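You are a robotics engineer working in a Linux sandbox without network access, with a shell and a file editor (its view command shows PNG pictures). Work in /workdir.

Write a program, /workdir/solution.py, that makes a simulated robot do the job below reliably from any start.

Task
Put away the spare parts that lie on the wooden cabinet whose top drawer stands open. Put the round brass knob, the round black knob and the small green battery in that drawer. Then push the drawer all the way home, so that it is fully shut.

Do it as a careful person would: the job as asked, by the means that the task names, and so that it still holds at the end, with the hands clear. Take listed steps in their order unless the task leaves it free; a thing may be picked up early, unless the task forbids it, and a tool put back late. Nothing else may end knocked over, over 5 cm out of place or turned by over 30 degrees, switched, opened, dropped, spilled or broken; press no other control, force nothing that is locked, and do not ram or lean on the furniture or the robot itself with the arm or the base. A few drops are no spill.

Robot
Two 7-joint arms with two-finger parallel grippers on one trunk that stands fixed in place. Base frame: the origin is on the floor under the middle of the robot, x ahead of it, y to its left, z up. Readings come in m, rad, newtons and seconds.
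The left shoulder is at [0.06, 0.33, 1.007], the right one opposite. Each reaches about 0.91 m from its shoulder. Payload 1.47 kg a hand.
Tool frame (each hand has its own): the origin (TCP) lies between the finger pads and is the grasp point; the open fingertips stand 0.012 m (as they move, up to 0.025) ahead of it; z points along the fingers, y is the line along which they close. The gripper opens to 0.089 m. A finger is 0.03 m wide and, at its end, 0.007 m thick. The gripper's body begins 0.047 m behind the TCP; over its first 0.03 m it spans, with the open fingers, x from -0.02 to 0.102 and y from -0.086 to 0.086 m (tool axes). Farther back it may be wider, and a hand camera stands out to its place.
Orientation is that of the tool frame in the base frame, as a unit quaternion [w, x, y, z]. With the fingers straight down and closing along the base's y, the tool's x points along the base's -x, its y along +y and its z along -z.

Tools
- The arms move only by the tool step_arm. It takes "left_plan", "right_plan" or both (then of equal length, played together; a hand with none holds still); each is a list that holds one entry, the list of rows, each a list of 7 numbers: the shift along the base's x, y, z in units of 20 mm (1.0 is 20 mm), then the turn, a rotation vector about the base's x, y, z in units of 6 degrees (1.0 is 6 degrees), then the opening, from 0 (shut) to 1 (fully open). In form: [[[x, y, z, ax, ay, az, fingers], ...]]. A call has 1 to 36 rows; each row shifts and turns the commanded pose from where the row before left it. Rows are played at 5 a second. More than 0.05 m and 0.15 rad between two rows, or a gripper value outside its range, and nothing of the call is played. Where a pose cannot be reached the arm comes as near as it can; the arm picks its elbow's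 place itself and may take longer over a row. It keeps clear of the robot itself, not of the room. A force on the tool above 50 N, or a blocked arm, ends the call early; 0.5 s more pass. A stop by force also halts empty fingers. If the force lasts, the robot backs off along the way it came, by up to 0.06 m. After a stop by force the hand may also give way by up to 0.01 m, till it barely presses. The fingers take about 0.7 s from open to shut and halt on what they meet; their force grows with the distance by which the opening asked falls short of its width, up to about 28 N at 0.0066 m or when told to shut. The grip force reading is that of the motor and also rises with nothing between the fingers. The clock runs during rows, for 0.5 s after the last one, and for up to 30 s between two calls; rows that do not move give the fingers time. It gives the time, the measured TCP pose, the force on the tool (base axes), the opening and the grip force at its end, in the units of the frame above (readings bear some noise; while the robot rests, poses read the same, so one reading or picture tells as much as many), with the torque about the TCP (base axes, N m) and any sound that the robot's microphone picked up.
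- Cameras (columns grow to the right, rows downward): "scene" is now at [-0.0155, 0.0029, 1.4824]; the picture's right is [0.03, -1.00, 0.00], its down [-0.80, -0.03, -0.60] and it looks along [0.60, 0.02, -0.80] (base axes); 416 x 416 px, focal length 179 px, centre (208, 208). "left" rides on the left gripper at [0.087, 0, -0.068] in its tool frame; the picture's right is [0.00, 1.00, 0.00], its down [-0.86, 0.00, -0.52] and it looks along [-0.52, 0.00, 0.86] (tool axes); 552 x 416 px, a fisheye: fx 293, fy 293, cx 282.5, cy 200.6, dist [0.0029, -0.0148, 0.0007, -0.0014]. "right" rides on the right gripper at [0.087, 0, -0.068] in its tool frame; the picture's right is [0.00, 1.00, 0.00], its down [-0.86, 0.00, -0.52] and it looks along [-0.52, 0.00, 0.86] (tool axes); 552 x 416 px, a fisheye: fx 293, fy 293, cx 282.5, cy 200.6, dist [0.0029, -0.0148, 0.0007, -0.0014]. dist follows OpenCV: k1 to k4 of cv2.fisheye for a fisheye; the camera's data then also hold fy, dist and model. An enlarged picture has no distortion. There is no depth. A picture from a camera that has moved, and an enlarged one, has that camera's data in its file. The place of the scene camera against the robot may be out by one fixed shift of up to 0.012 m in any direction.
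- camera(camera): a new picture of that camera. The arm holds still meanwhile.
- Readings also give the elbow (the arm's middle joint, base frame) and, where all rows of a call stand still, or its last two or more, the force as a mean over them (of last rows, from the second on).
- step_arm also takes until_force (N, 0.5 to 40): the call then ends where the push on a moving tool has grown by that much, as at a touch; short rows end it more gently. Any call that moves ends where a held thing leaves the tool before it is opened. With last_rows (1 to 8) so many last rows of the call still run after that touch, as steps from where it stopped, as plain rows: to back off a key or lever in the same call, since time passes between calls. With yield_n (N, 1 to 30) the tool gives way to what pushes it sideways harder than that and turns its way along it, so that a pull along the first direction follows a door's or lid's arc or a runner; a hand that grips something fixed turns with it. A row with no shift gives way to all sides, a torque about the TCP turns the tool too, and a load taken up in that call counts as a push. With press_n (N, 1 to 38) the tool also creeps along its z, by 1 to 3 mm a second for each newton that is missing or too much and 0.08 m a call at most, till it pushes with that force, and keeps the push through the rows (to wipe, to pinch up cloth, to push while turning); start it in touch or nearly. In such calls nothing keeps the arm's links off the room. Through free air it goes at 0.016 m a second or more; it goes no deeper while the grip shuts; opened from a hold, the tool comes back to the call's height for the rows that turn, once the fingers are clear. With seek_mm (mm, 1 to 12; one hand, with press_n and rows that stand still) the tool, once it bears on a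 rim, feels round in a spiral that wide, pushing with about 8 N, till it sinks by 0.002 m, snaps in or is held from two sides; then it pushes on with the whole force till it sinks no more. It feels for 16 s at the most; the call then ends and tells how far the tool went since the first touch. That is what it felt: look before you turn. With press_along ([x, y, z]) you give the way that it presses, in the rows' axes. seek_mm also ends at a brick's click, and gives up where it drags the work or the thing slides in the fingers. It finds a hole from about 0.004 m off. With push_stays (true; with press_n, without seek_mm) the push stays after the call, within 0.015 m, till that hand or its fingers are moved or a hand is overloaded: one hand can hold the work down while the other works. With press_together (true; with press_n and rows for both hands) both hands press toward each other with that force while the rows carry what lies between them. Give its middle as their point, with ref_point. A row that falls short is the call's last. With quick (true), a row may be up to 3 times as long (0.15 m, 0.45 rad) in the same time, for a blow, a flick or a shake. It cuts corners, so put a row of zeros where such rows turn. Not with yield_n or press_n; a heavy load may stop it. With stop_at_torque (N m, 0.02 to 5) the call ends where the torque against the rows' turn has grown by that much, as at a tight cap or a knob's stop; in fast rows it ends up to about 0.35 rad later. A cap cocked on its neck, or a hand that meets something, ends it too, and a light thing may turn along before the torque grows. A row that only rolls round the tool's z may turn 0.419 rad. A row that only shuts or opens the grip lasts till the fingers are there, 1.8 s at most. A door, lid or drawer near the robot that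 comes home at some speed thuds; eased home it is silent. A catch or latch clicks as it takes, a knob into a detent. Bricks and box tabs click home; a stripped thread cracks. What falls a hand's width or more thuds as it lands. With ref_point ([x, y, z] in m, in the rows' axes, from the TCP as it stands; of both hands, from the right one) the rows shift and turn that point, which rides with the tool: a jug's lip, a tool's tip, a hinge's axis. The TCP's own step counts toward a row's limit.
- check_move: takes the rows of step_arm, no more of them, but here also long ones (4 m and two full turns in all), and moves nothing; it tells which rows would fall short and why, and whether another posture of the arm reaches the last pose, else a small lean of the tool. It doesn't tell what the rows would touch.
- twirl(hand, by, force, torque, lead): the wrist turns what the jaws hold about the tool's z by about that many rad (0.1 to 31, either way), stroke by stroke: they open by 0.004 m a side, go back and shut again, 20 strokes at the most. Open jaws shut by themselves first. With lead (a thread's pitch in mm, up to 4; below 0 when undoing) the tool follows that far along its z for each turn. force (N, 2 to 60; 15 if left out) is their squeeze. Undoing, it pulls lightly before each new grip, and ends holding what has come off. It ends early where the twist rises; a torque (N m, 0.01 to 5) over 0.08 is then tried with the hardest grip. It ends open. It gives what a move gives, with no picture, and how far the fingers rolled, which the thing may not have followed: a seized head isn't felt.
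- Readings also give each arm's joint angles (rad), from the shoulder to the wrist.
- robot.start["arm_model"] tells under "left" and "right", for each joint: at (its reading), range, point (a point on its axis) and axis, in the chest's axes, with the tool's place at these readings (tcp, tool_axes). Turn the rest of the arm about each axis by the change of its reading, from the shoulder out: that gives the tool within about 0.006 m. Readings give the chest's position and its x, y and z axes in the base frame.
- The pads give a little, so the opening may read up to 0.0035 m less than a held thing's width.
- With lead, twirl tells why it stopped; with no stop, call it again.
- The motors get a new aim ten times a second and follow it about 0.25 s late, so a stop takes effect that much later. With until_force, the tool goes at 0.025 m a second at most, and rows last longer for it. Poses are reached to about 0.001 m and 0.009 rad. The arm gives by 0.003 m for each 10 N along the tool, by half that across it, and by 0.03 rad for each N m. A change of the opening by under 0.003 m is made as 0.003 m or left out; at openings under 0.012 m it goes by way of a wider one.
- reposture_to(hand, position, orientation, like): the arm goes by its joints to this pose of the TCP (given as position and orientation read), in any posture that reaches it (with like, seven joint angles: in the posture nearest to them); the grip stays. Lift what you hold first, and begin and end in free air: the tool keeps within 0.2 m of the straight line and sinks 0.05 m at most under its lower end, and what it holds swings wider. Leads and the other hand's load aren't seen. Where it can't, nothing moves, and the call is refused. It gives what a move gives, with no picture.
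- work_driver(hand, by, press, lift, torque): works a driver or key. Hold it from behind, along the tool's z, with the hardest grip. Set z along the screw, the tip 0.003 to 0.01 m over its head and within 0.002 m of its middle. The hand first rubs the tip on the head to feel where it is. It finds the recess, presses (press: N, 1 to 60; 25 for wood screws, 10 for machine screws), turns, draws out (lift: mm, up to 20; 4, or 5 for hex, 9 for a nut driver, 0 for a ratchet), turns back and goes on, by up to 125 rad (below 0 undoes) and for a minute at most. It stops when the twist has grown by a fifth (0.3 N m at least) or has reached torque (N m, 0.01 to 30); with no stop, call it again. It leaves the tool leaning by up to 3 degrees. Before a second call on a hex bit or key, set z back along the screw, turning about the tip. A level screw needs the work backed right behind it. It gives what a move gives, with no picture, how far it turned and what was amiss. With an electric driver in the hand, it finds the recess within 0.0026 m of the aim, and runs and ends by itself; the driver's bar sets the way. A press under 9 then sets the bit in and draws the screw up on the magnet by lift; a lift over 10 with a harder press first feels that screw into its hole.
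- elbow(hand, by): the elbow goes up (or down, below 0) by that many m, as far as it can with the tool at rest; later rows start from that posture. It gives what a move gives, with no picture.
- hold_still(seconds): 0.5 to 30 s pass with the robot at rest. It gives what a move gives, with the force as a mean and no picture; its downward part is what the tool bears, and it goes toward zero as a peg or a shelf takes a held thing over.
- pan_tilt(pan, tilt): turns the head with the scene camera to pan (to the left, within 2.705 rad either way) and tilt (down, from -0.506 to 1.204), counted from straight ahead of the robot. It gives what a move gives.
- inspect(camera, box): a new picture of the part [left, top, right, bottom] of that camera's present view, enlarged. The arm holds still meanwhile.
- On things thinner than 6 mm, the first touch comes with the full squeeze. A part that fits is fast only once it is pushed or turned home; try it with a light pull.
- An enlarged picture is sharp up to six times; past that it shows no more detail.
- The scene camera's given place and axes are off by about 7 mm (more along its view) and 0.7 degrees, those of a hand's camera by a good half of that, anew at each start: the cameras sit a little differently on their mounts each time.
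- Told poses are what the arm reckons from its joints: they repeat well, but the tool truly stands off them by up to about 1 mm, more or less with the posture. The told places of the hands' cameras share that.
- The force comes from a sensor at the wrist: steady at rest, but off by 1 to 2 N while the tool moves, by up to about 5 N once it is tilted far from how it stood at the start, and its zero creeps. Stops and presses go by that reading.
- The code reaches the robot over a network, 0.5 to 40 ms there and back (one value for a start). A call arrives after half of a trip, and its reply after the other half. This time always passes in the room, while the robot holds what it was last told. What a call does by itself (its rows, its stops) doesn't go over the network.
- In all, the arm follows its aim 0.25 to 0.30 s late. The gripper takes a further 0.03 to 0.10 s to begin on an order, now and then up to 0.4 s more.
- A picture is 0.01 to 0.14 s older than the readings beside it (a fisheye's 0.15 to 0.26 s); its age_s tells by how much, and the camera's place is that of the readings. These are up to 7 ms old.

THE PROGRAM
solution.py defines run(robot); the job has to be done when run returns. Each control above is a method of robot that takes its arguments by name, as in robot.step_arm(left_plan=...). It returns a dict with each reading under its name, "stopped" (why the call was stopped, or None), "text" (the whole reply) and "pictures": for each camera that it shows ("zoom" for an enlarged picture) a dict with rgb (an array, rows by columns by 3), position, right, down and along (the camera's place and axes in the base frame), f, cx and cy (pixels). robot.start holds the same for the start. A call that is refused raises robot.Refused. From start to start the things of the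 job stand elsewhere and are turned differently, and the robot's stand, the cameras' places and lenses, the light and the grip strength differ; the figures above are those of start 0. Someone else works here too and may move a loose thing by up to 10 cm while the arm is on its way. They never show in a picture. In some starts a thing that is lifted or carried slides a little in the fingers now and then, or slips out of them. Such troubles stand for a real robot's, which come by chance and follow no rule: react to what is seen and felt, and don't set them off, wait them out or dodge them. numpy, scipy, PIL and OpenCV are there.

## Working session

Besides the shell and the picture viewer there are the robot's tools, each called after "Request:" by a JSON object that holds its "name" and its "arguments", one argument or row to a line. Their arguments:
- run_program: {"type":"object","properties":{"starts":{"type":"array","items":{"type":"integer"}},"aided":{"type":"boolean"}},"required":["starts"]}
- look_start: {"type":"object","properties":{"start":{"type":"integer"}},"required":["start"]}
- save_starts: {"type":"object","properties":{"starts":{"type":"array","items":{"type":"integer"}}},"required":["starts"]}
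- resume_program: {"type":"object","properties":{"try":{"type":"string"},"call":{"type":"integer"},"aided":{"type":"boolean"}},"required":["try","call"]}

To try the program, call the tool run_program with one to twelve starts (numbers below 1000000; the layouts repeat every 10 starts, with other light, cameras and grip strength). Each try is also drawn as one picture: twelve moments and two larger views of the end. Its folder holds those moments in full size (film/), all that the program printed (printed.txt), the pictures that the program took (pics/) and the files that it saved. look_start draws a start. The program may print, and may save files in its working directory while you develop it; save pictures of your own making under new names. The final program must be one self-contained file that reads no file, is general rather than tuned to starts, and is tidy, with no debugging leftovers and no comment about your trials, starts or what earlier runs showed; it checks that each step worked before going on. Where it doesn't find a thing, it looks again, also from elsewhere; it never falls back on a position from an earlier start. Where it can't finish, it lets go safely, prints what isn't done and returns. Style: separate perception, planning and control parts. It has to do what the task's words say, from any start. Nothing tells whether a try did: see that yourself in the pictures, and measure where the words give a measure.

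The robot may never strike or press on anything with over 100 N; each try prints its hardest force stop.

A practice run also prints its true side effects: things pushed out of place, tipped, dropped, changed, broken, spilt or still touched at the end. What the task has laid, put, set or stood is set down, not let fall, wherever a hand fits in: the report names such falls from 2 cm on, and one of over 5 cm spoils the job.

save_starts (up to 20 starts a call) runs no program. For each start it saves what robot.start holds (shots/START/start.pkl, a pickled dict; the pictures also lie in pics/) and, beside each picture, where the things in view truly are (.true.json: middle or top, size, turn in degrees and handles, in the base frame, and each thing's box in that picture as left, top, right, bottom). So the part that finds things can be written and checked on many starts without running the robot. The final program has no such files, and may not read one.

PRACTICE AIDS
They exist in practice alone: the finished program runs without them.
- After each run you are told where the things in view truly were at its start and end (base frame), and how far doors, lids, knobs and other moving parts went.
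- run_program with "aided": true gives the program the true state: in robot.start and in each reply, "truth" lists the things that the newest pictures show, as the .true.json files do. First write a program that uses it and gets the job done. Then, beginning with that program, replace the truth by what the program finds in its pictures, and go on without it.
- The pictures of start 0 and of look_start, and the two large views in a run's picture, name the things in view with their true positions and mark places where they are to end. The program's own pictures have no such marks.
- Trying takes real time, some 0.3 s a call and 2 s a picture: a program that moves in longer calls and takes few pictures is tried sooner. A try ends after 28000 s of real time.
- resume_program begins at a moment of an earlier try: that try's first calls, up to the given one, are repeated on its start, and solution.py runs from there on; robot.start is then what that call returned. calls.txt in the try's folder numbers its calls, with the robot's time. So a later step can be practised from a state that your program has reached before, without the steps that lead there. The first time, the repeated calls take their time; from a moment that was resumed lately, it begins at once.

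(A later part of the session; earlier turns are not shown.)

View /workdir/dev/m_scene0.png

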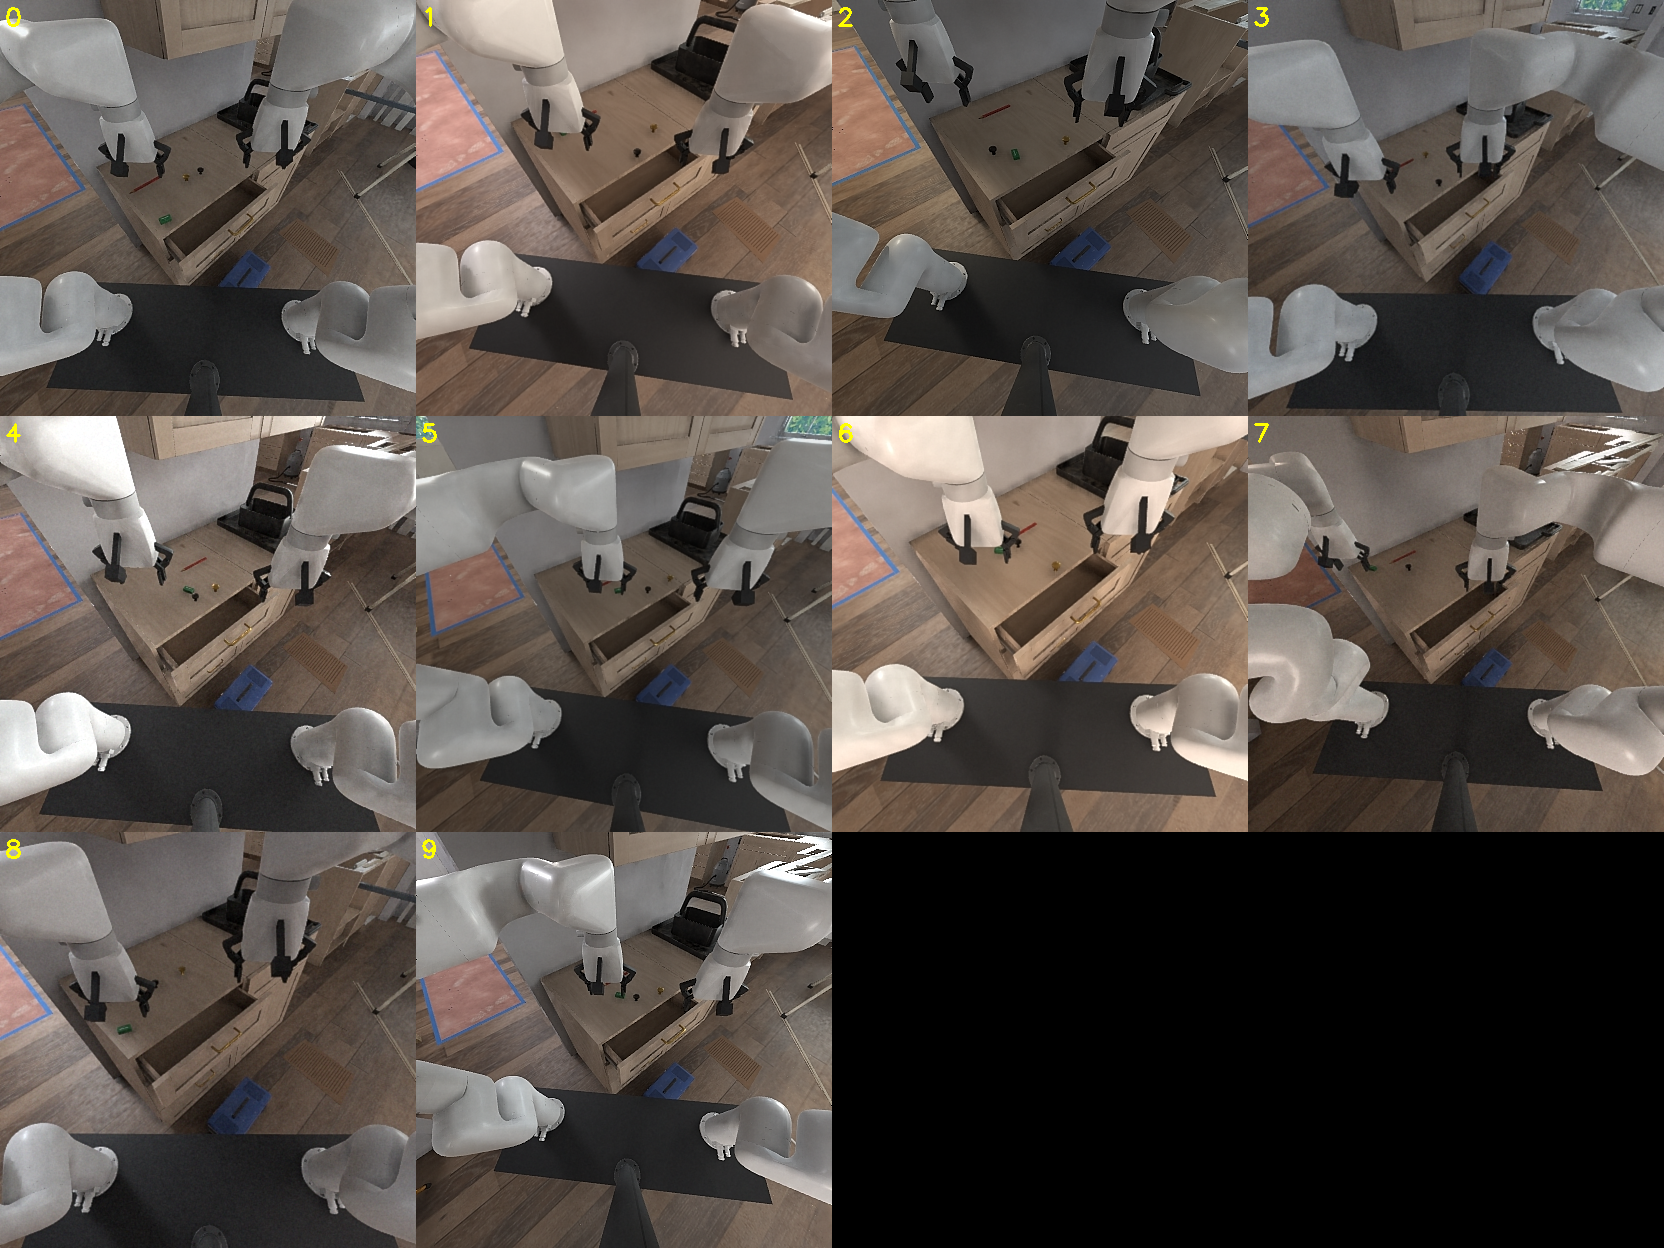

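View /workdir/dev/m_left0.png

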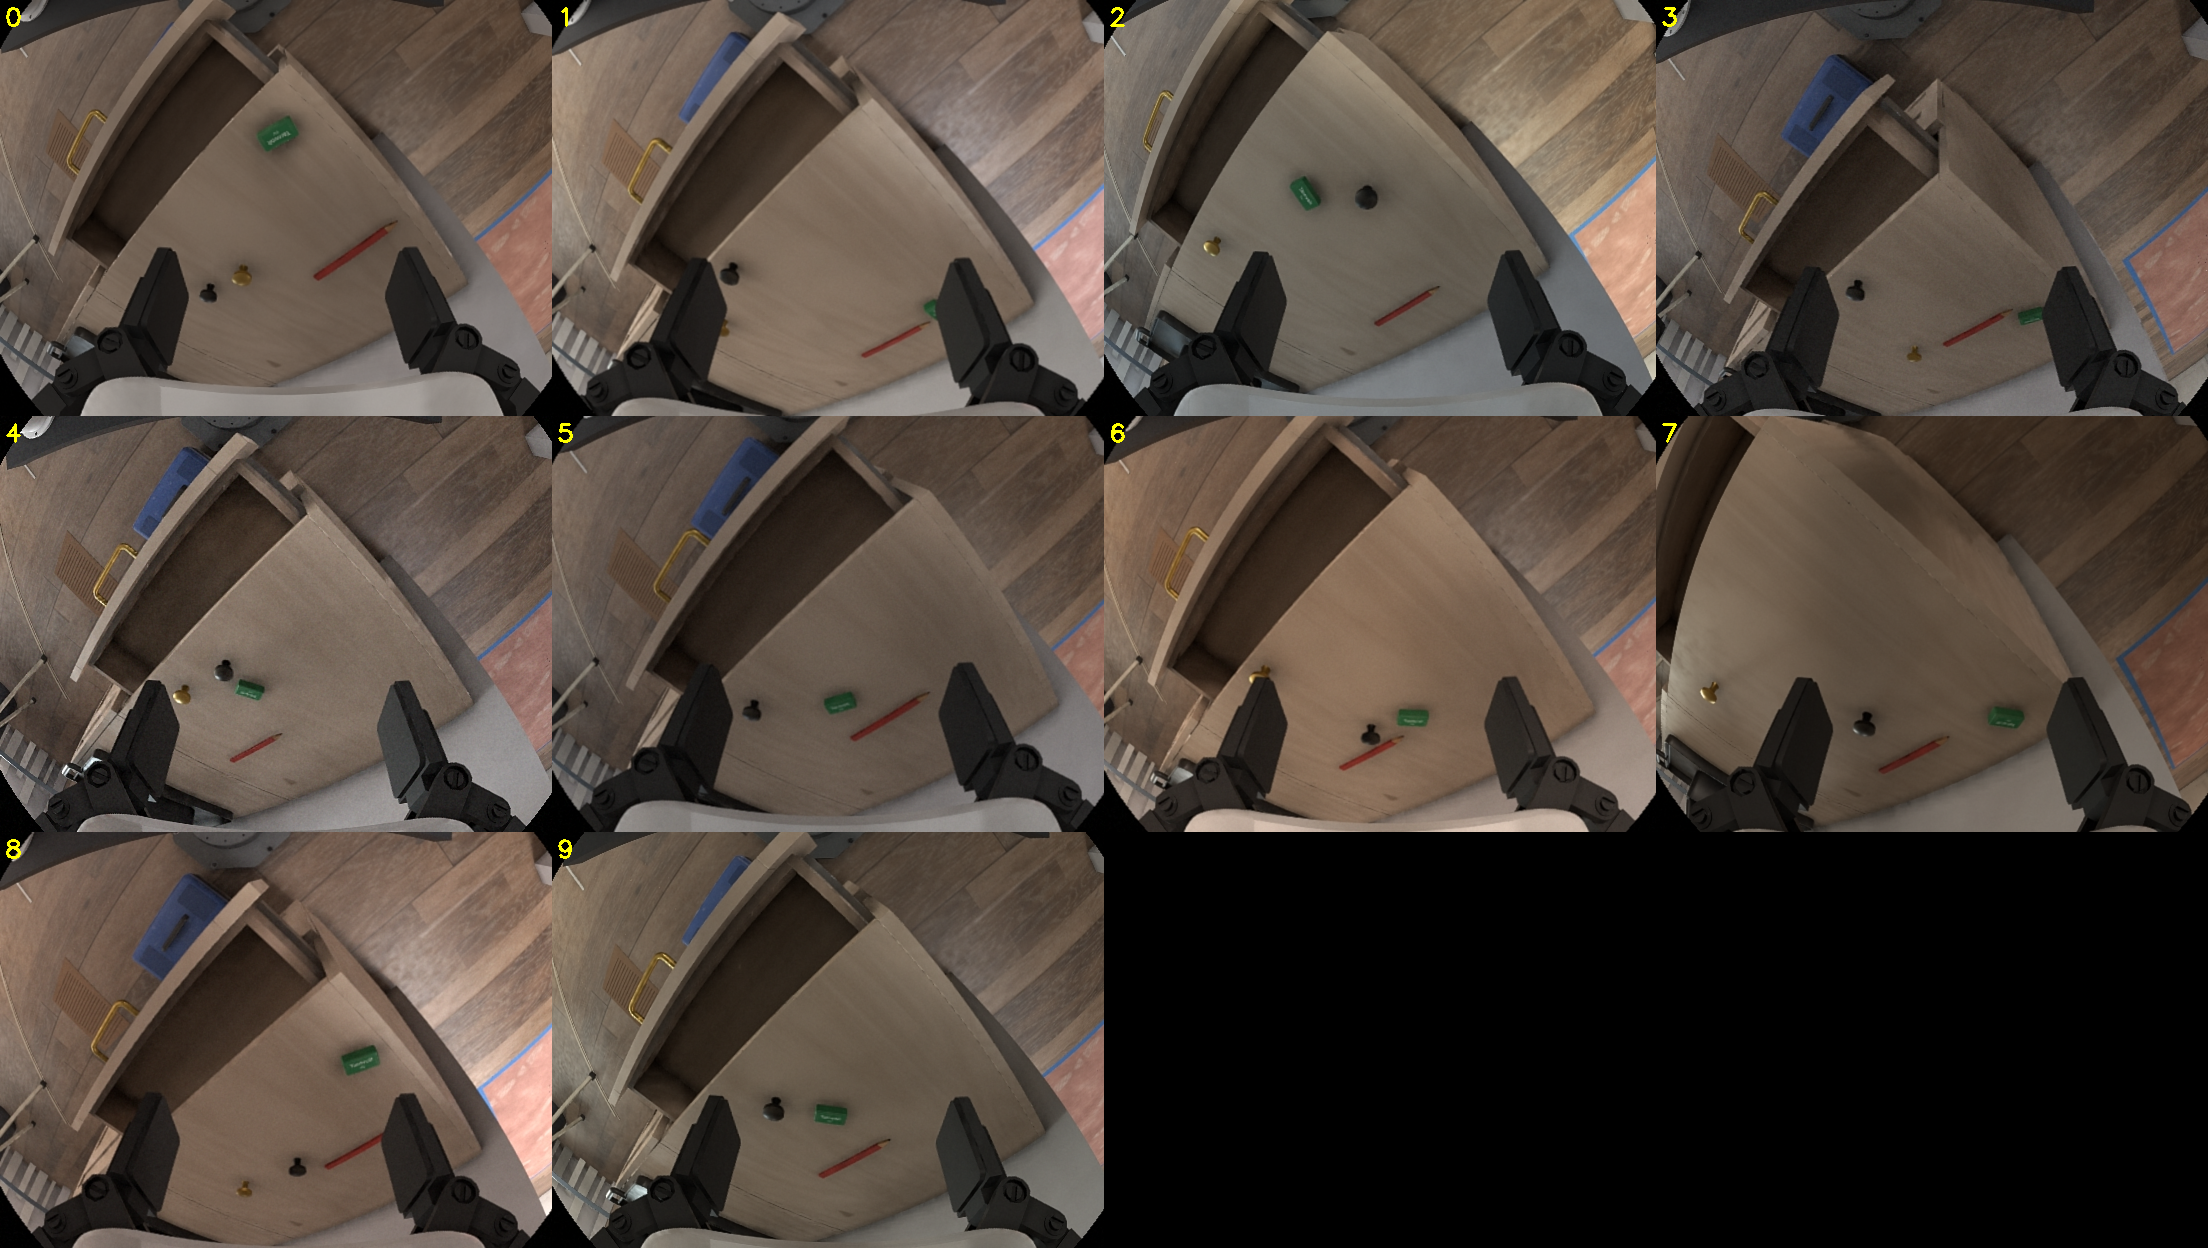

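```bash
cd /workdir; cat > dev/lib.py <<'E'
import pickle,json,numpy as np,cv2,glob
def load(p):
    d=json.load(open(p[:-4]+'.json')); d['rgb']=cv2.imread(p)[...,::-1].copy()
    for k in ('position','right','down','along'): d[k]=np.array(d[k],float)
    return d
def project(c,P):
    P=np.asarray(P,float); R=np.array([c['right'],c['down'],c['along']])
    q=(P-c['position'])@R.T
    if c.get('model')=='fisheye':
        r=np.hypot(q[...,0],q[...,1]); th=np.arctan2(r,q[...,2]); k=c['dist']; t2=th*th
        td=th*(1+t2*(k[0]+t2*(k[1]+t2*(k[2]+t2*k[3])))); s=td/np.maximum(r,1e-9)
        return np.stack([c['cx']+c['f']*q[...,0]*s,c['cy']+c['fy']*q[...,1]*s],-1)
    return np.stack([c['cx']+c['f']*q[...,0]/q[...,2],c['cy']+c.get('fy',c['f'])*q[...,1]/q[...,2]],-1)
def ray(c,uv):
    uv=np.asarray(uv,float); x=(uv[...,0]-c['cx'])/c['f']; y=(uv[...,1]-c['cy'])/c.get('fy',c['f'])
    if c.get('model')=='fisheye':
        td=np.hypot(x,y); th=td.copy(); k=c['dist']
        for _ in range(20):
            t2=th*th; th=td/(1+t2*(k[0]+t2*(k[1]+t2*(k[2]+t2*k[3]))))
        s=np.sin(th)/np.maximum(td,1e-9); d=np.stack([x*s,y*s,np.cos(th)],-1)
    else:
        d=np.stack([x,y,np.ones_like(x)],-1); d/=np.linalg.norm(d,axis=-1,keepdims=True)
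    return d@np.array([c['right'],c['down'],c['along']])
def ortho(c,o,ex,ey,ur,vr,res=0.001):
    u=np.arange(ur[0],ur[1],res); v=np.arange(vr[0],vr[1],res)
    P=np.asarray(o)+u[None,:,None]*np.asarray(ex)+v[:,None,None]*np.asarray(ey)
    uv=project(c,P).astype(np.float32)
    return cv2.remap(c['rgb'],uv[...,0]-0.5,uv[...,1]-0.5,cv2.INTER_CUBIC)
def tri(cs,uvs):
    A=np.zeros((3,3));b=np.zeros(3)
    for c,uv in zip(cs,uvs):
        d=ray(c,uv);M=np.eye(3)-np.outer(d,d);A+=M;b+=M@c['position']
    return np.linalg.solve(A,b)
E
cat > dev/o1.py <<'E'
import sys; sys.path.insert(0,'dev')
from lib import *
s=pickle.load(open('shots/4/start.pkl','rb'))
a=np.array([1,1,0])/2**.5; t=np.array([1,-1,0])/2**.5
o=np.array([0.409,-0.111,0.876])
ims=[]
for c in ['left','right','scene']:
    im=ortho(s['pictures'][c],o,t,-a,(-0.4,0.4),(-0.7,0.1),0.00125)
    for k in range(0,640,80):
        cv2.line(im,(k,0),(k,8),(255,255,0)); cv2.line(im,(0,k),(8,k),(255,255,0))
    ims.append(im)
cv2.imwrite('dev/o.png',np.hstack(ims)[...,::-1])
E
python3 dev/o1.py
```

```text
(no output)
```

View /workdir/dev/o.png

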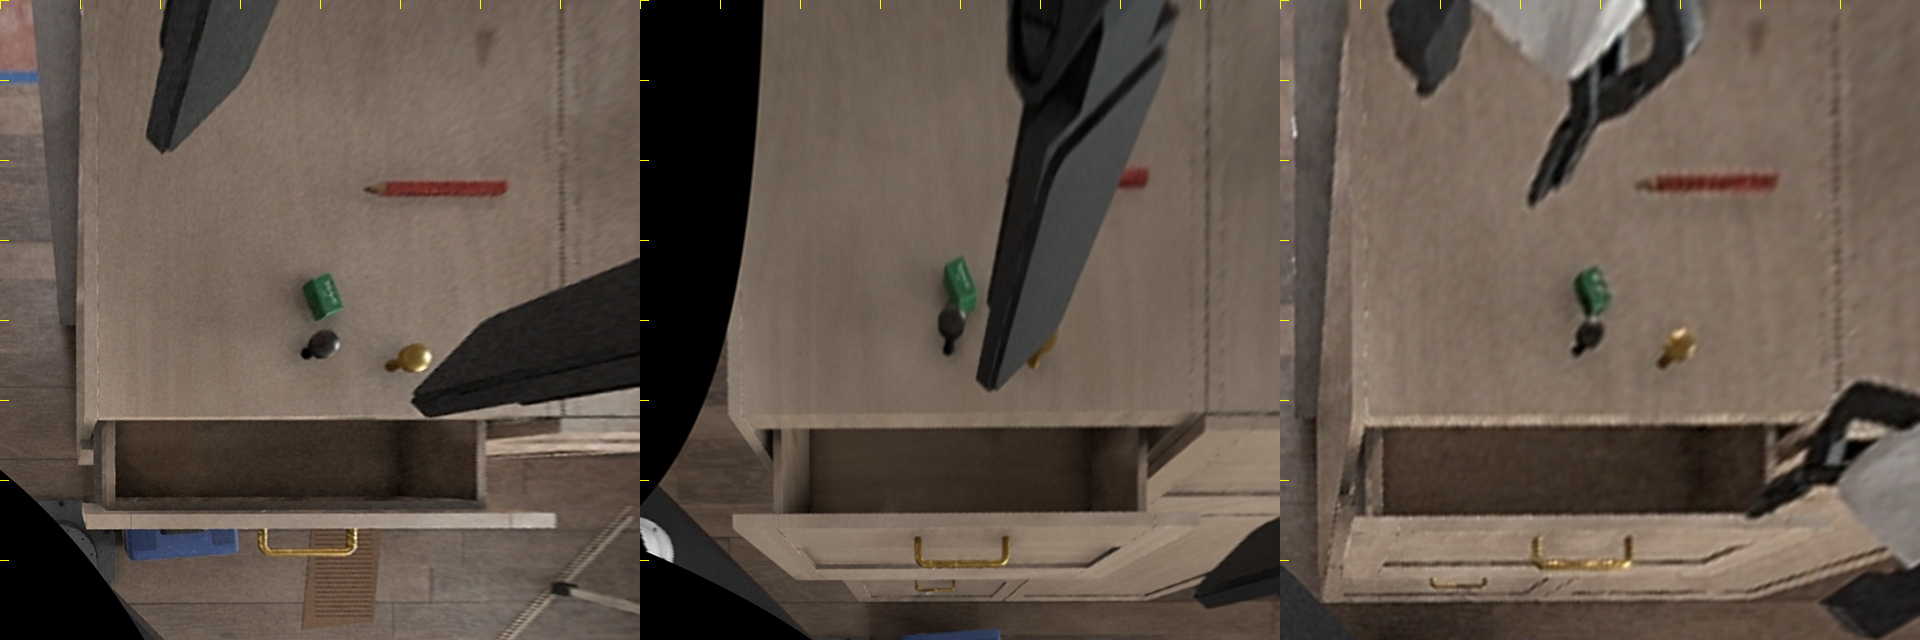

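Request:
{"name": "look_start", "arguments": {
  "start": 7
}}

```text
clock: 0.0
left_position: [0.47, 0.3874, 1.0857]
left_orientation: [0.001, 0.0, 1.0, 0.0]
left_force: [0.0, 0.0, 0.0]
left_ft_torque: [0.0, 0.0, 0.0]
left_width: 0.0888
left_grip_force: 0.0
left_joint angles: [-1.262, -0.405, 0.909, 1.922, 0.318, 1.482, 2.719]
left_elbow: [0.0729, 0.2351, 1.2889]
right_position: [0.3865, -0.0643, 1.0878]
right_orientation: [0.002, 0.001, 1.0, -0.001]
right_force: [0.0, 0.0, 0.0]
right_ft_torque: [0.0, 0.0, 0.0]
right_width: 0.0888
right_grip_force: 0.1
right_joint angles: [0.593, -0.195, 0.08, 1.902, 0.012, 1.433, -2.468]
right_elbow: [0.0531, -0.329, 1.3052]
chest position: [-0.0, -0.0002, 1.0071]
chest axes: [[1.0, 0.0, 0.0], [0.0, 1.0, 0.0], [0.0, 0.0, 1.0]]
head pan, tilt: [0.042, 0.993]
pictures: runs/002_start7/pics/000_scene.png, runs/002_start7/pics/000_right.png, runs/002_start7/pics/000_left.png
```

```bash
cd /workdir; cat > dev/base.py <<'E'
import numpy as np, cv2, pickle
from scipy.spatial.transform import Rotation as Rot
def pose(r,h):
    q=r[h+'_orientation']; return np.array(r[h+'_position']),Rot.from_quat([q[1],q[2],q[3],q[0]]).as_matrix()
def down(yaw,tilt=0.0):
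    # tool x (camera side) points along yaw; tilt>0 lifts the camera
    x=np.array([np.cos(yaw),np.sin(yaw),0]); z=np.array([0,0,-1.0]); y=np.cross(z,x)
    x2=x*np.cos(tilt)-z*np.sin(tilt); z2=z*np.cos(tilt)+x*np.sin(tilt)
    return np.stack([x2,y,z2],1)
class B:
    def __init__(s,robot): s.robot=robot; s.r=robot.start; s.g={'left':1.0,'right':1.0}
    def rows(s,h,p,R=None,g=None,step=0.03,turn=0.12):
        p0,R0=pose(s.r,h); R=R0 if R is None else R
        if g is not None: s.g[h]=g
        d=np.array(p)-p0; w=Rot.from_matrix(R@R0.T).as_rotvec()
        n=int(max(1,np.ceil(np.linalg.norm(d)/step),np.ceil(np.linalg.norm(w)/turn)))
        return [[*map(float,d/n/0.02),*map(float,w/n/np.radians(6)),s.g[h]]]*n
    def go(s,h,p,R=None,g=None,step=0.03,turn=0.12,**k):
        rows=s.rows(h,p,R,g,step,turn)
        for i in range(0,len(rows),36):
            s.r=s.robot.step_arm(**{h+'_plan':[rows[i:i+36]]},**k)
            if s.r['stopped']: break
        print(h,np.round(p,3),'->',s.r[h+'_position'],s.r['stopped'],'F',s.r[h+'_force'],'w',s.r[h+'_width'],'q',s.r[h+'_joint angles'],list(s.r.get('pictures',{})))
        return s.r
E
cat > dev/e1.py <<'E'
def run(robot):
    b=B(robot)
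    T={t['name']:t for t in robot.start['truth']} if isinstance(robot.start['truth'],list) else robot.start['truth']
    print(T)
    H=np.array(T['bar drawer cabinet top drawer']['handles'][0]); a=np.array([1,1,0])/2**.5; t=np.array([1,-1,0])/2**.5; z=np.array([0,0,1.])
    H[2]=0
    b.go('left',[0.36,0.45,1.15])
    print(b.r['text'])
    R=down(np.radians(-135))
    for u,v,h in [(0.0,0.10,1.08),(0.12,0.10,1.05),(-0.12,0.10,1.05),(0,0.20,1.05),(0,0.0,1.02)]:
        b.go('right',H+t*u+a*v+z*h,R)
        r=robot.camera(camera='right')
    print(r['text'])
    r=robot.camera(camera='scene')
    r=robot.inspect(camera='scene',box=[150,150,300,300]); print(r['text'], {k:v for k,v in r['pictures']['zoom'].items() if k!='rgb'}, r['pictures']['zoom']['rgb'].shape)
    r=robot.inspect(camera='right',box=[150,50,400,300]); print(r['text'], {k:v for k,v in r['pictures']['zoom'].items() if k!='rgb'}, r['pictures']['zoom']['rgb'].shape)
    b.go('right',[0.33,-0.45,1.15],down(np.pi))
    r=robot.camera(camera='scene')
    r=robot.pan_tilt(pan=0.1,tilt=0.3); print(r['text'],list(r.get('pictures',{})))
    r=robot.camera(camera='scene')
    rows=b.rows('right',[0.95,-0.3,1.0]); r=robot.check_move(right_plan=[rows]); print(r)
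E
cat dev/base.py dev/e1.py > solution.py
```

```text
(no output)
```

Request:
{"name": "run_program", "arguments": {
  "starts": [0],
  "aided": true
}}

```text
start 0: the program ran to its end; ended at 16 s after 19 calls; force stops 0; side effects: none; picture: runs/003_start0/film.png
truly, at the start (base frame, m): cabinet knob middle [0.612, 0.118, 0.892], turned 110.0 degrees; bar drawer cabinet top drawer middle [0.557, 0.036, 0.757], slid to 0.12 (shut 0.0, open 0.44); fresh battery middle [0.374, 0.177, 0.884], turned -60.0 degrees; black knob middle [0.662, 0.052, 0.892], turned -170.0 degrees; flat pencil middle [0.574, 0.303, 0.879], turned 135.0 degrees
truly, at the end (base frame, m): cabinet knob middle [0.612, 0.118, 0.892], turned 110.0 degrees; bar drawer cabinet top drawer middle [0.557, 0.036, 0.757], slid to 0.12 (shut 0.0, open 0.44); fresh battery middle [0.374, 0.177, 0.884], turned -60.0 degrees; black knob middle [0.662, 0.052, 0.892], turned -170.0 degrees; flat pencil middle [0.574, 0.303, 0.879], turned 135.0 degrees
truly, parts that move: bar drawer cabinet top drawer slides from 0 (shut) to 440 (open) mm: 120 at the start, 120 to 120 on the way, 120 at the end
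along': array([ 0.6046,  0.0198, -0.7963]), 'f': 496.8, 'cx': 160.9, 'cy': 160.9, 'age_s': 0.036} (416, 416, 3)
1.86 times; it has an f, cx and cy of its own {'position': array([ 0.3122, -0.2066,  1.0883]), 'right': array([-0.7065,  0.7078, -0.0032]), 'down': array([0.6049, 0.6061, 0.5165]), 'along': array([ 0.3675,  0.3629, -0.8563]), 'f': 546.0, 'cx': 294.9, 'cy': 339.4, 'age_s': 0.186} (552, 552, 3)
right [ 0.33 -0.45  1.15] -> [0.3303, -0.4508, 1.1493] None F [0.3, 0.0, 0.0] w 0.0888 q [1.237, -1.126, -0.661, 1.937, -0.696, 2.11, -2.639] []
clock: 16.4
left_position: [0.3593, 0.4493, 1.1497]
left_orientation: [0.0, -0.001, 1.0, 0.002]
left_force: [0.1, -0.1, 0.0]
left_ft_torque: [0.02, 0.02, -0.01]
left_width: 0.0888
left_grip_force: 0.1
left_joint angles: [0.993, -0.862, -0.724, 1.922, -0.562, 1.888, -2.862]
left_elbow: [-0.018, 0.514, 1.2271]
right_position: [0.3305, -0.4506, 1.1491]
right_orientation: [-0.003, -0.003, 1.0, 0.0]
right_force: [0.3, 0.1, -0.3]
right_ft_torque: [0.0, 0.03, 0.01]
right_width: 0.0888
right_grip_force: 0.1
right_joint angles: [1.239, -1.124, -0.661, 1.937, -0.696, 2.11, -2.639]
right_elbow: [0.0099, -0.573, 1.1709]
chest position: [0.0001, 0.0001, 1.007]
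chest axes: [[1.0, 0.0, 0.0], [0.0, 1.0, 0.0], [0.0, 0.0, 1.0]]
head pan, tilt: [0.098, 0.3] []
{'stopped': None, 'text': 'right hand would fall short: row 14, 15, 16, 17, 18, 19, 20, 21, 22 (row 14: the arm is stretched; short by 0.017 m and 0.0 rad; no clear posture reaches the last pose from here)', 'right hand would fall short': 'row 14, 15, 16, 17, 18, 19, 20, 21, 22 (row 14: the arm is stretched; short by 0.017 m and 0.0 rad; no clear posture reaches the last pose from here)', 'truth': [{'name': 'cabinet knob', 'centre': [0.612, 0.118, 0.892], 'size': [0.032, 0.032, 0.032], 'yaw': 110.0, 'tilt': 0, 'foot_top_z': [0.876, 0.908]}, {'name': 'bar drawer cabinet top drawer', 'centre': [0.557, 0.036, 0.757], 'handles': [[0.374, -0.146, 0.848]], 'moves': 'slides', 'axis': [-0.71, -0.71, 0.0], 'now': 0.12, 'shut_open': [0.0, 0.44]}, {'name': 'fresh battery', 'centre': [0.374, 0.177, 0.884], 'size': [0.048, 0.026, 0.017], 'yaw': -60.0, 'tilt': 0, 'foot_top_z': [0.876, 0.893]}, {'name': 'black knob', 'centre': [0.662, 0.052, 0.892], 'size': [0.032, 0.032, 0.032], 'yaw': -170.0, 'tilt': 0, 'foot_top_z': [0.876, 0.908]}, {'name': 'flat pencil', 'centre': [0.574, 0.303, 0.879], 'size': [0.17, 0.014, 0.007], 'yaw': 135.0, 'tilt': 0, 'foot_top_z': [0.876, 0.883]}], 'pictures': {}}
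```

```bash
cd /workdir; ls runs/003_start0 runs/003_start0/pics; cut -c1-260 runs/003_start0/printed.txt | grep -v '^left_\|^right_\|^chest'; cat runs/003_start0/calls.txt | cut -c1-150; python3 - <<'E'
import cv2,glob,numpy as np
fs=sorted(glob.glob('runs/003_start0/pics/*.png'))
ims=[]
for f in fs:
    if '000_' in f: continue
    im=cv2.imread(f); c=np.zeros((552,552,3),np.uint8); c[:im.shape[0],:im.shape[1]]=im; cv2.putText(c,f.split('/')[-1],(5,20),0,0.6,(0,255,255),1); ims.append(c)
while len(ims)%4: ims.append(np.zeros_like(ims[0]))
cv2.imwrite('dev/o.png',np.vstack([np.hstack(ims[i:i+4]) for i in range(0,len(ims),4)]))
E
```

```text
runs/003_start0:
calls.txt
film
film.png
pics
printed.txt
solution.py

runs/003_start0/pics:
000_left.json
000_left.png
000_right.json
000_right.png
000_scene.json
000_scene.png
003_right.json
003_right.png
006_right.json
006_right.png
008_right.json
008_right.png
010_right.json
010_right.png
013_right.json
013_right.png
014_scene.json
014_scene.png
015_zoom.json
015_zoom.png
016_zoom.json
016_zoom.png
018_scene.json
018_scene.png
020_scene.json
020_scene.png
{'cabinet knob': {'name': 'cabinet knob', 'centre': [0.612, 0.118, 0.892], 'size': [0.032, 0.032, 0.032], 'yaw': 110.0, 'tilt': 0, 'foot_top_z': [0.876, 0.908]}, 'bar drawer cabinet top drawer': {'name': 'bar drawer cabinet top drawer', 'centre': [0.557, 0.036
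left [0.36 0.45 1.15] -> [0.3596, 0.4493, 1.1498] None F [-0.1, -0.4, -0.2] w 0.0888 q [0.995, -0.864, -0.726, 1.92, -0.562, 1.888, -2.864] []
clock: 2.4
left joints allow a turn about the tool's z of: [0.873, -6.283]
head pan, tilt: [0.033, 0.922]
right [ 0.445 -0.075  1.08 ] -> [0.4443, -0.0741, 1.0804] None F [-0.4, 0.6, 0.5] w 0.0888 q [2.126, -0.361, -1.307, 1.766, -0.351, 1.48, -3.061] []
right [ 0.53 -0.16  1.05] -> [0.5302, -0.1602, 1.0502] None F [-0.4, 0.1, 0.4] w 0.0888 q [2.255, -0.733, -1.421, 1.672, -0.721, 1.593, -3.065] []
right [0.36 0.01 1.05] -> [0.3602, 0.0095, 1.0499] None F [0.2, -0.2, -0.3] w 0.0888 q [2.468, -0.621, -1.255, 1.869, -0.59, 1.503, -2.601] []
right [ 0.515 -0.005  1.05 ] -> [0.516, -0.0045, 1.0498] None F [0.0, -0.1, 0.1] w 0.0888 q [2.834, -0.73, -1.695, 1.393, -0.721, 1.62, -2.871] []
right [ 0.374 -0.146  1.02 ] -> [0.3727, -0.1456, 1.0202] None F [-0.3, -0.2, 0.5] w 0.0888 q [1.888, -0.885, -0.956, 2.218, -0.689, 1.546, -2.749] []
taken
2.77 times; it has an f, cx and cy of its own {'position': array([-0.0155,  0.0028,  1.4824]), 'right': array([ 0.0327, -0.9995,  0.    ]), 'down': array([-0.7959, -0.026 , -0.6049]), 'along': array([ 0.6046,  0.0198, -0.7963]), 'f': 496.8, 'cx': 160.9, 'cy': 
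1.86 times; it has an f, cx and cy of its own {'position': array([ 0.3122, -0.2066,  1.0883]), 'right': array([-0.7065,  0.7078, -0.0032]), 'down': array([0.6049, 0.6061, 0.5165]), 'along': array([ 0.3675,  0.3629, -0.8563]), 'f': 546.0, 'cx': 294.9, 'cy': 339
right [ 0.33 -0.45  1.15] -> [0.3303, -0.4508, 1.1493] None F [0.3, 0.0, 0.0] w 0.0888 q [1.237, -1.126, -0.661, 1.937, -0.696, 2.11, -2.639] []
clock: 16.4
head pan, tilt: [0.098, 0.3] []
{'stopped': None, 'text': 'right hand would fall short: row 14, 15, 16, 17, 18, 19, 20, 21, 22 (row 14: the arm is stretched; short by 0.017 m and 0.0 rad; no clear posture reaches the last pose from here)', 'right hand would fall short': 'row 14, 15, 16, 17, 
1 2.4 s step_arm
2 4.4 s step_arm
3 4.4 s camera
4 6.0 s step_arm
5 6.0 s camera
6 8.3 s step_arm
7 8.3 s camera
8 10.0 s step_arm
9 10.0 s camera
10 12.0 s step_arm
11 12.0 s camera
12 12.0 s camera
13 12.0 s inspect
14 12.0 s inspect
15 15.0 s step_arm
16 15.0 s camera
17 16.4 s pan_tilt
18 16.4 s camera
19 16.4 s check_move
```

View /workdir/dev/o.png

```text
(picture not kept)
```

```bash
cd /workdir; cat > dev/o2.py <<'E'
import sys; sys.path.insert(0,'dev')
from lib import *
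a=np.array([1,1,0])/2**.5; t=np.array([1,-1,0])/2**.5
o=np.array([0.374,-0.146,0.0])
def uvw(P): return np.round([(P-o)@t,(P-o)@a,P[2]],4)
C={k:load(f'runs/003_start0/pics/{k}.png') for k in ['003_right','006_right','008_right','010_right','013_right','018_scene','020_scene','000_left','000_right']}
for k in C: print(k,uvw(C[k]['position']))
# side-wall/floor junction: darkest u-profile for several assumed heights
for z in [0.72,0.74,0.757,0.77,0.79]:
    out=[]
    for k in ['003_right','006_right','008_right']:
        im=ortho(C[k],o+[0,0,z],t,a,(-0.32,0.32),(0.11,0.17),0.001).astype(float).mean(2).mean(0)
        im=cv2.GaussianBlur(im[None],(0,0),2)[0]
        u=np.arange(-0.32,0.32,0.001)[:len(im)]
        l=np.argmin(np.where((u<-0.17)&(u>-0.28),im,999)); r=np.argmin(np.where((u>0.17)&(u<0.28),im,999))
        out.append((round(u[l],3),round(u[r],3)))
    print(z,out)
ims=[]
for k in ['003_right','008_right','010_right','000_left']:
    im=ortho(C[k],o+[0,0,0.876],t,-a,(-0.36,0.36),(-0.22,0.04),0.001)
    im=np.clip(255*(im/255.)**0.7*1.1,0,255).astype(np.uint8)
    for v in range(0,260,20): cv2.line(im,(0,v),(8,v),(255,255,0)); cv2.putText(im,str(220-v),(10,v+4),0,0.3,(255,255,0))
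    for u in range(0,720,40): cv2.line(im,(u,0),(u,6),(255,255,0)); cv2.putText(im,str(u-360),(u-8,15),0,0.3,(255,255,0))
    ims.append(im[:260,:720])
cv2.imwrite('dev/o.png',np.vstack([np.hstack(ims[:2]),np.hstack(ims[2:])])[...,::-1])
E
python3 dev/o2.py
```

```text
003_right [-4.0000e-04  1.4400e-02  1.1488e+00]
006_right [0.1208 0.0143 1.1181]
008_right [-0.1199  0.0139  1.1178]
010_right [3.000e-04 1.143e-01 1.118e+00]
013_right [-0.0011 -0.0866  1.0883]
018_scene [-0.3807 -0.17    1.4824]
020_scene [-0.3684 -0.1462  1.5463]
000_left [-0.314   0.1517  1.2279]
000_right [-0.0707 -0.0641  1.2549]
0.72 [(np.float64(-0.278), np.float64(0.258)), (np.float64(-0.28), np.float64(0.254)), (np.float64(-0.267), np.float64(0.267))]
0.74 [(np.float64(-0.265), np.float64(0.246)), (np.float64(-0.265), np.float64(0.247)), (np.float64(-0.259), np.float64(0.247))]
0.757 [(np.float64(-0.254), np.float64(0.236)), (np.float64(-0.248), np.float64(0.241)), (np.float64(-0.253), np.float64(0.231))]
0.77 [(np.float64(-0.246), np.float64(0.229)), (np.float64(-0.235), np.float64(0.236)), (np.float64(-0.248), np.float64(0.218))]
0.79 [(np.float64(-0.233), np.float64(0.217)), (np.float64(-0.214), np.float64(0.23)), (np.float64(-0.241), np.float64(0.199))]
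```

View /workdir/dev/o.png

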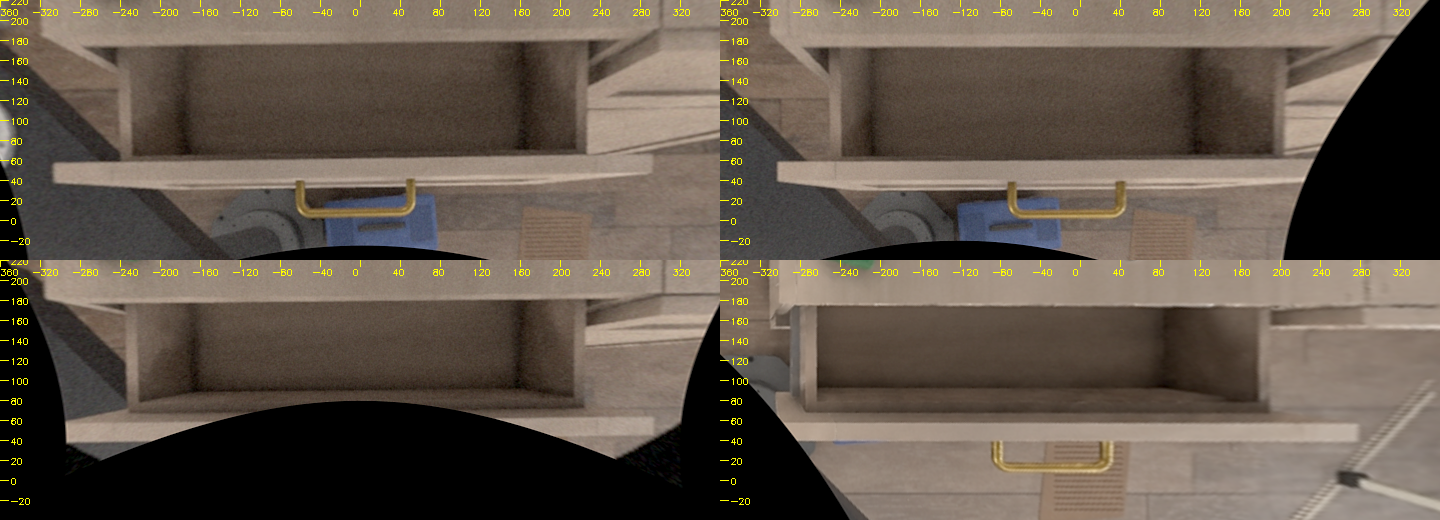

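```bash
cd /workdir; cat > dev/o3.py <<'E'
import sys; sys.path.insert(0,'dev')
from lib import *
a=np.array([1,1,0])/2**.5; t=np.array([1,-1,0])/2**.5
o=np.array([0.374,-0.146,0.0])
def uvw(P): return np.round([(P-o)@t,(P-o)@a,P[2]],4)
C={k:load(f'runs/003_start0/pics/{k}.png') for k in ['003_right','006_right','008_right','010_right','013_right','018_scene','020_scene','000_left','000_right','015_zoom','014_scene']}
ims=[]
for k in ['018_scene','008_right','013_right']:
    im=ortho(C[k],[0,0,0.74],[0,-1,0],[-1,0,0],(-0.25,0.25),(-0.35,0.15),0.001)[:500,:500]
    im=np.clip(255*(im/255.)**0.6*1.1,0,255).astype(np.uint8)
    for v in range(0,500,25): cv2.line(im,(0,v),(500,v),(255,255,0)) if v==200 else cv2.line(im,(0,v),(8,v),(255,255,0)); cv2.putText(im,str(350-v),(10,v+4),0,0.3,(255,255,0))
    ims.append(im)
row2=[]
for k in ['013_right','018_scene','015_zoom']:
    im=ortho(C[k],o+a*0.04,t,[0,0,-1],(-0.35,0.15),(-0.9,-0.66),0.001)[:240,:500]
    for v in range(0,240,20): cv2.line(im,(0,v),(8,v),(255,255,0)); cv2.putText(im,str(900-v),(10,v+4),0,0.3,(255,255,0))
    row2.append(im)
cv2.imwrite('dev/o.png',np.vstack([np.hstack(ims),np.hstack(row2)])[...,::-1])
print('cupboard front-left-bottom corner',uvw(tri([C['018_scene'],C['020_scene']],[(166,59),(189,211)])))
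c=C['020_scene']
for uv in [(189,211),(155,197)]:
    d=ray(c,uv)
    for z in (1.3,1.35,1.372,1.4): print(uv,uvw(c['position']+d*(z-c['position'][2])/d[2]))
for uv in [(104,291),(230,238),(322,266)]:
    d=ray(c,uv); print(uv,uvw(c['position']+d*(0.876-c['position'][2])/d[2]))
c=C['018_scene']
for uv in [(97,167),(217,112),(283,150),(315,127)]:
    d=ray(c,uv); print(uv,uvw(c['position']+d*(0.876-c['position'][2])/d[2]))
E
python3 dev/o3.py
```

```text
cupboard front-left-bottom corner [0.0121 0.4416 1.3177]
(189, 211) [0.0432 0.4881 1.3   ]
(189, 211) [-0.0404  0.3593  1.35  ]
(189, 211) [-0.0771  0.3027  1.372 ]
(189, 211) [-0.1239  0.2305  1.4   ]
(155, 197) [0.0355 0.8318 1.3   ]
(155, 197) [-0.0465  0.6333  1.35  ]
(155, 197) [-0.0825  0.5459  1.372 ]
(155, 197) [-0.1285  0.4347  1.4   ]
(104, 291) [-0.305   0.7627  0.876 ]
(230, 238) [0.6165 0.77   0.876 ]
(322, 266) [0.781  0.1432 0.876 ]
(97, 167) [-0.3016  0.75    0.876 ]
(217, 112) [0.5724 0.7531 0.876 ]
(283, 150) [0.5237 0.1768 0.876 ]
(315, 127) [0.8906 0.1732 0.876 ]
```

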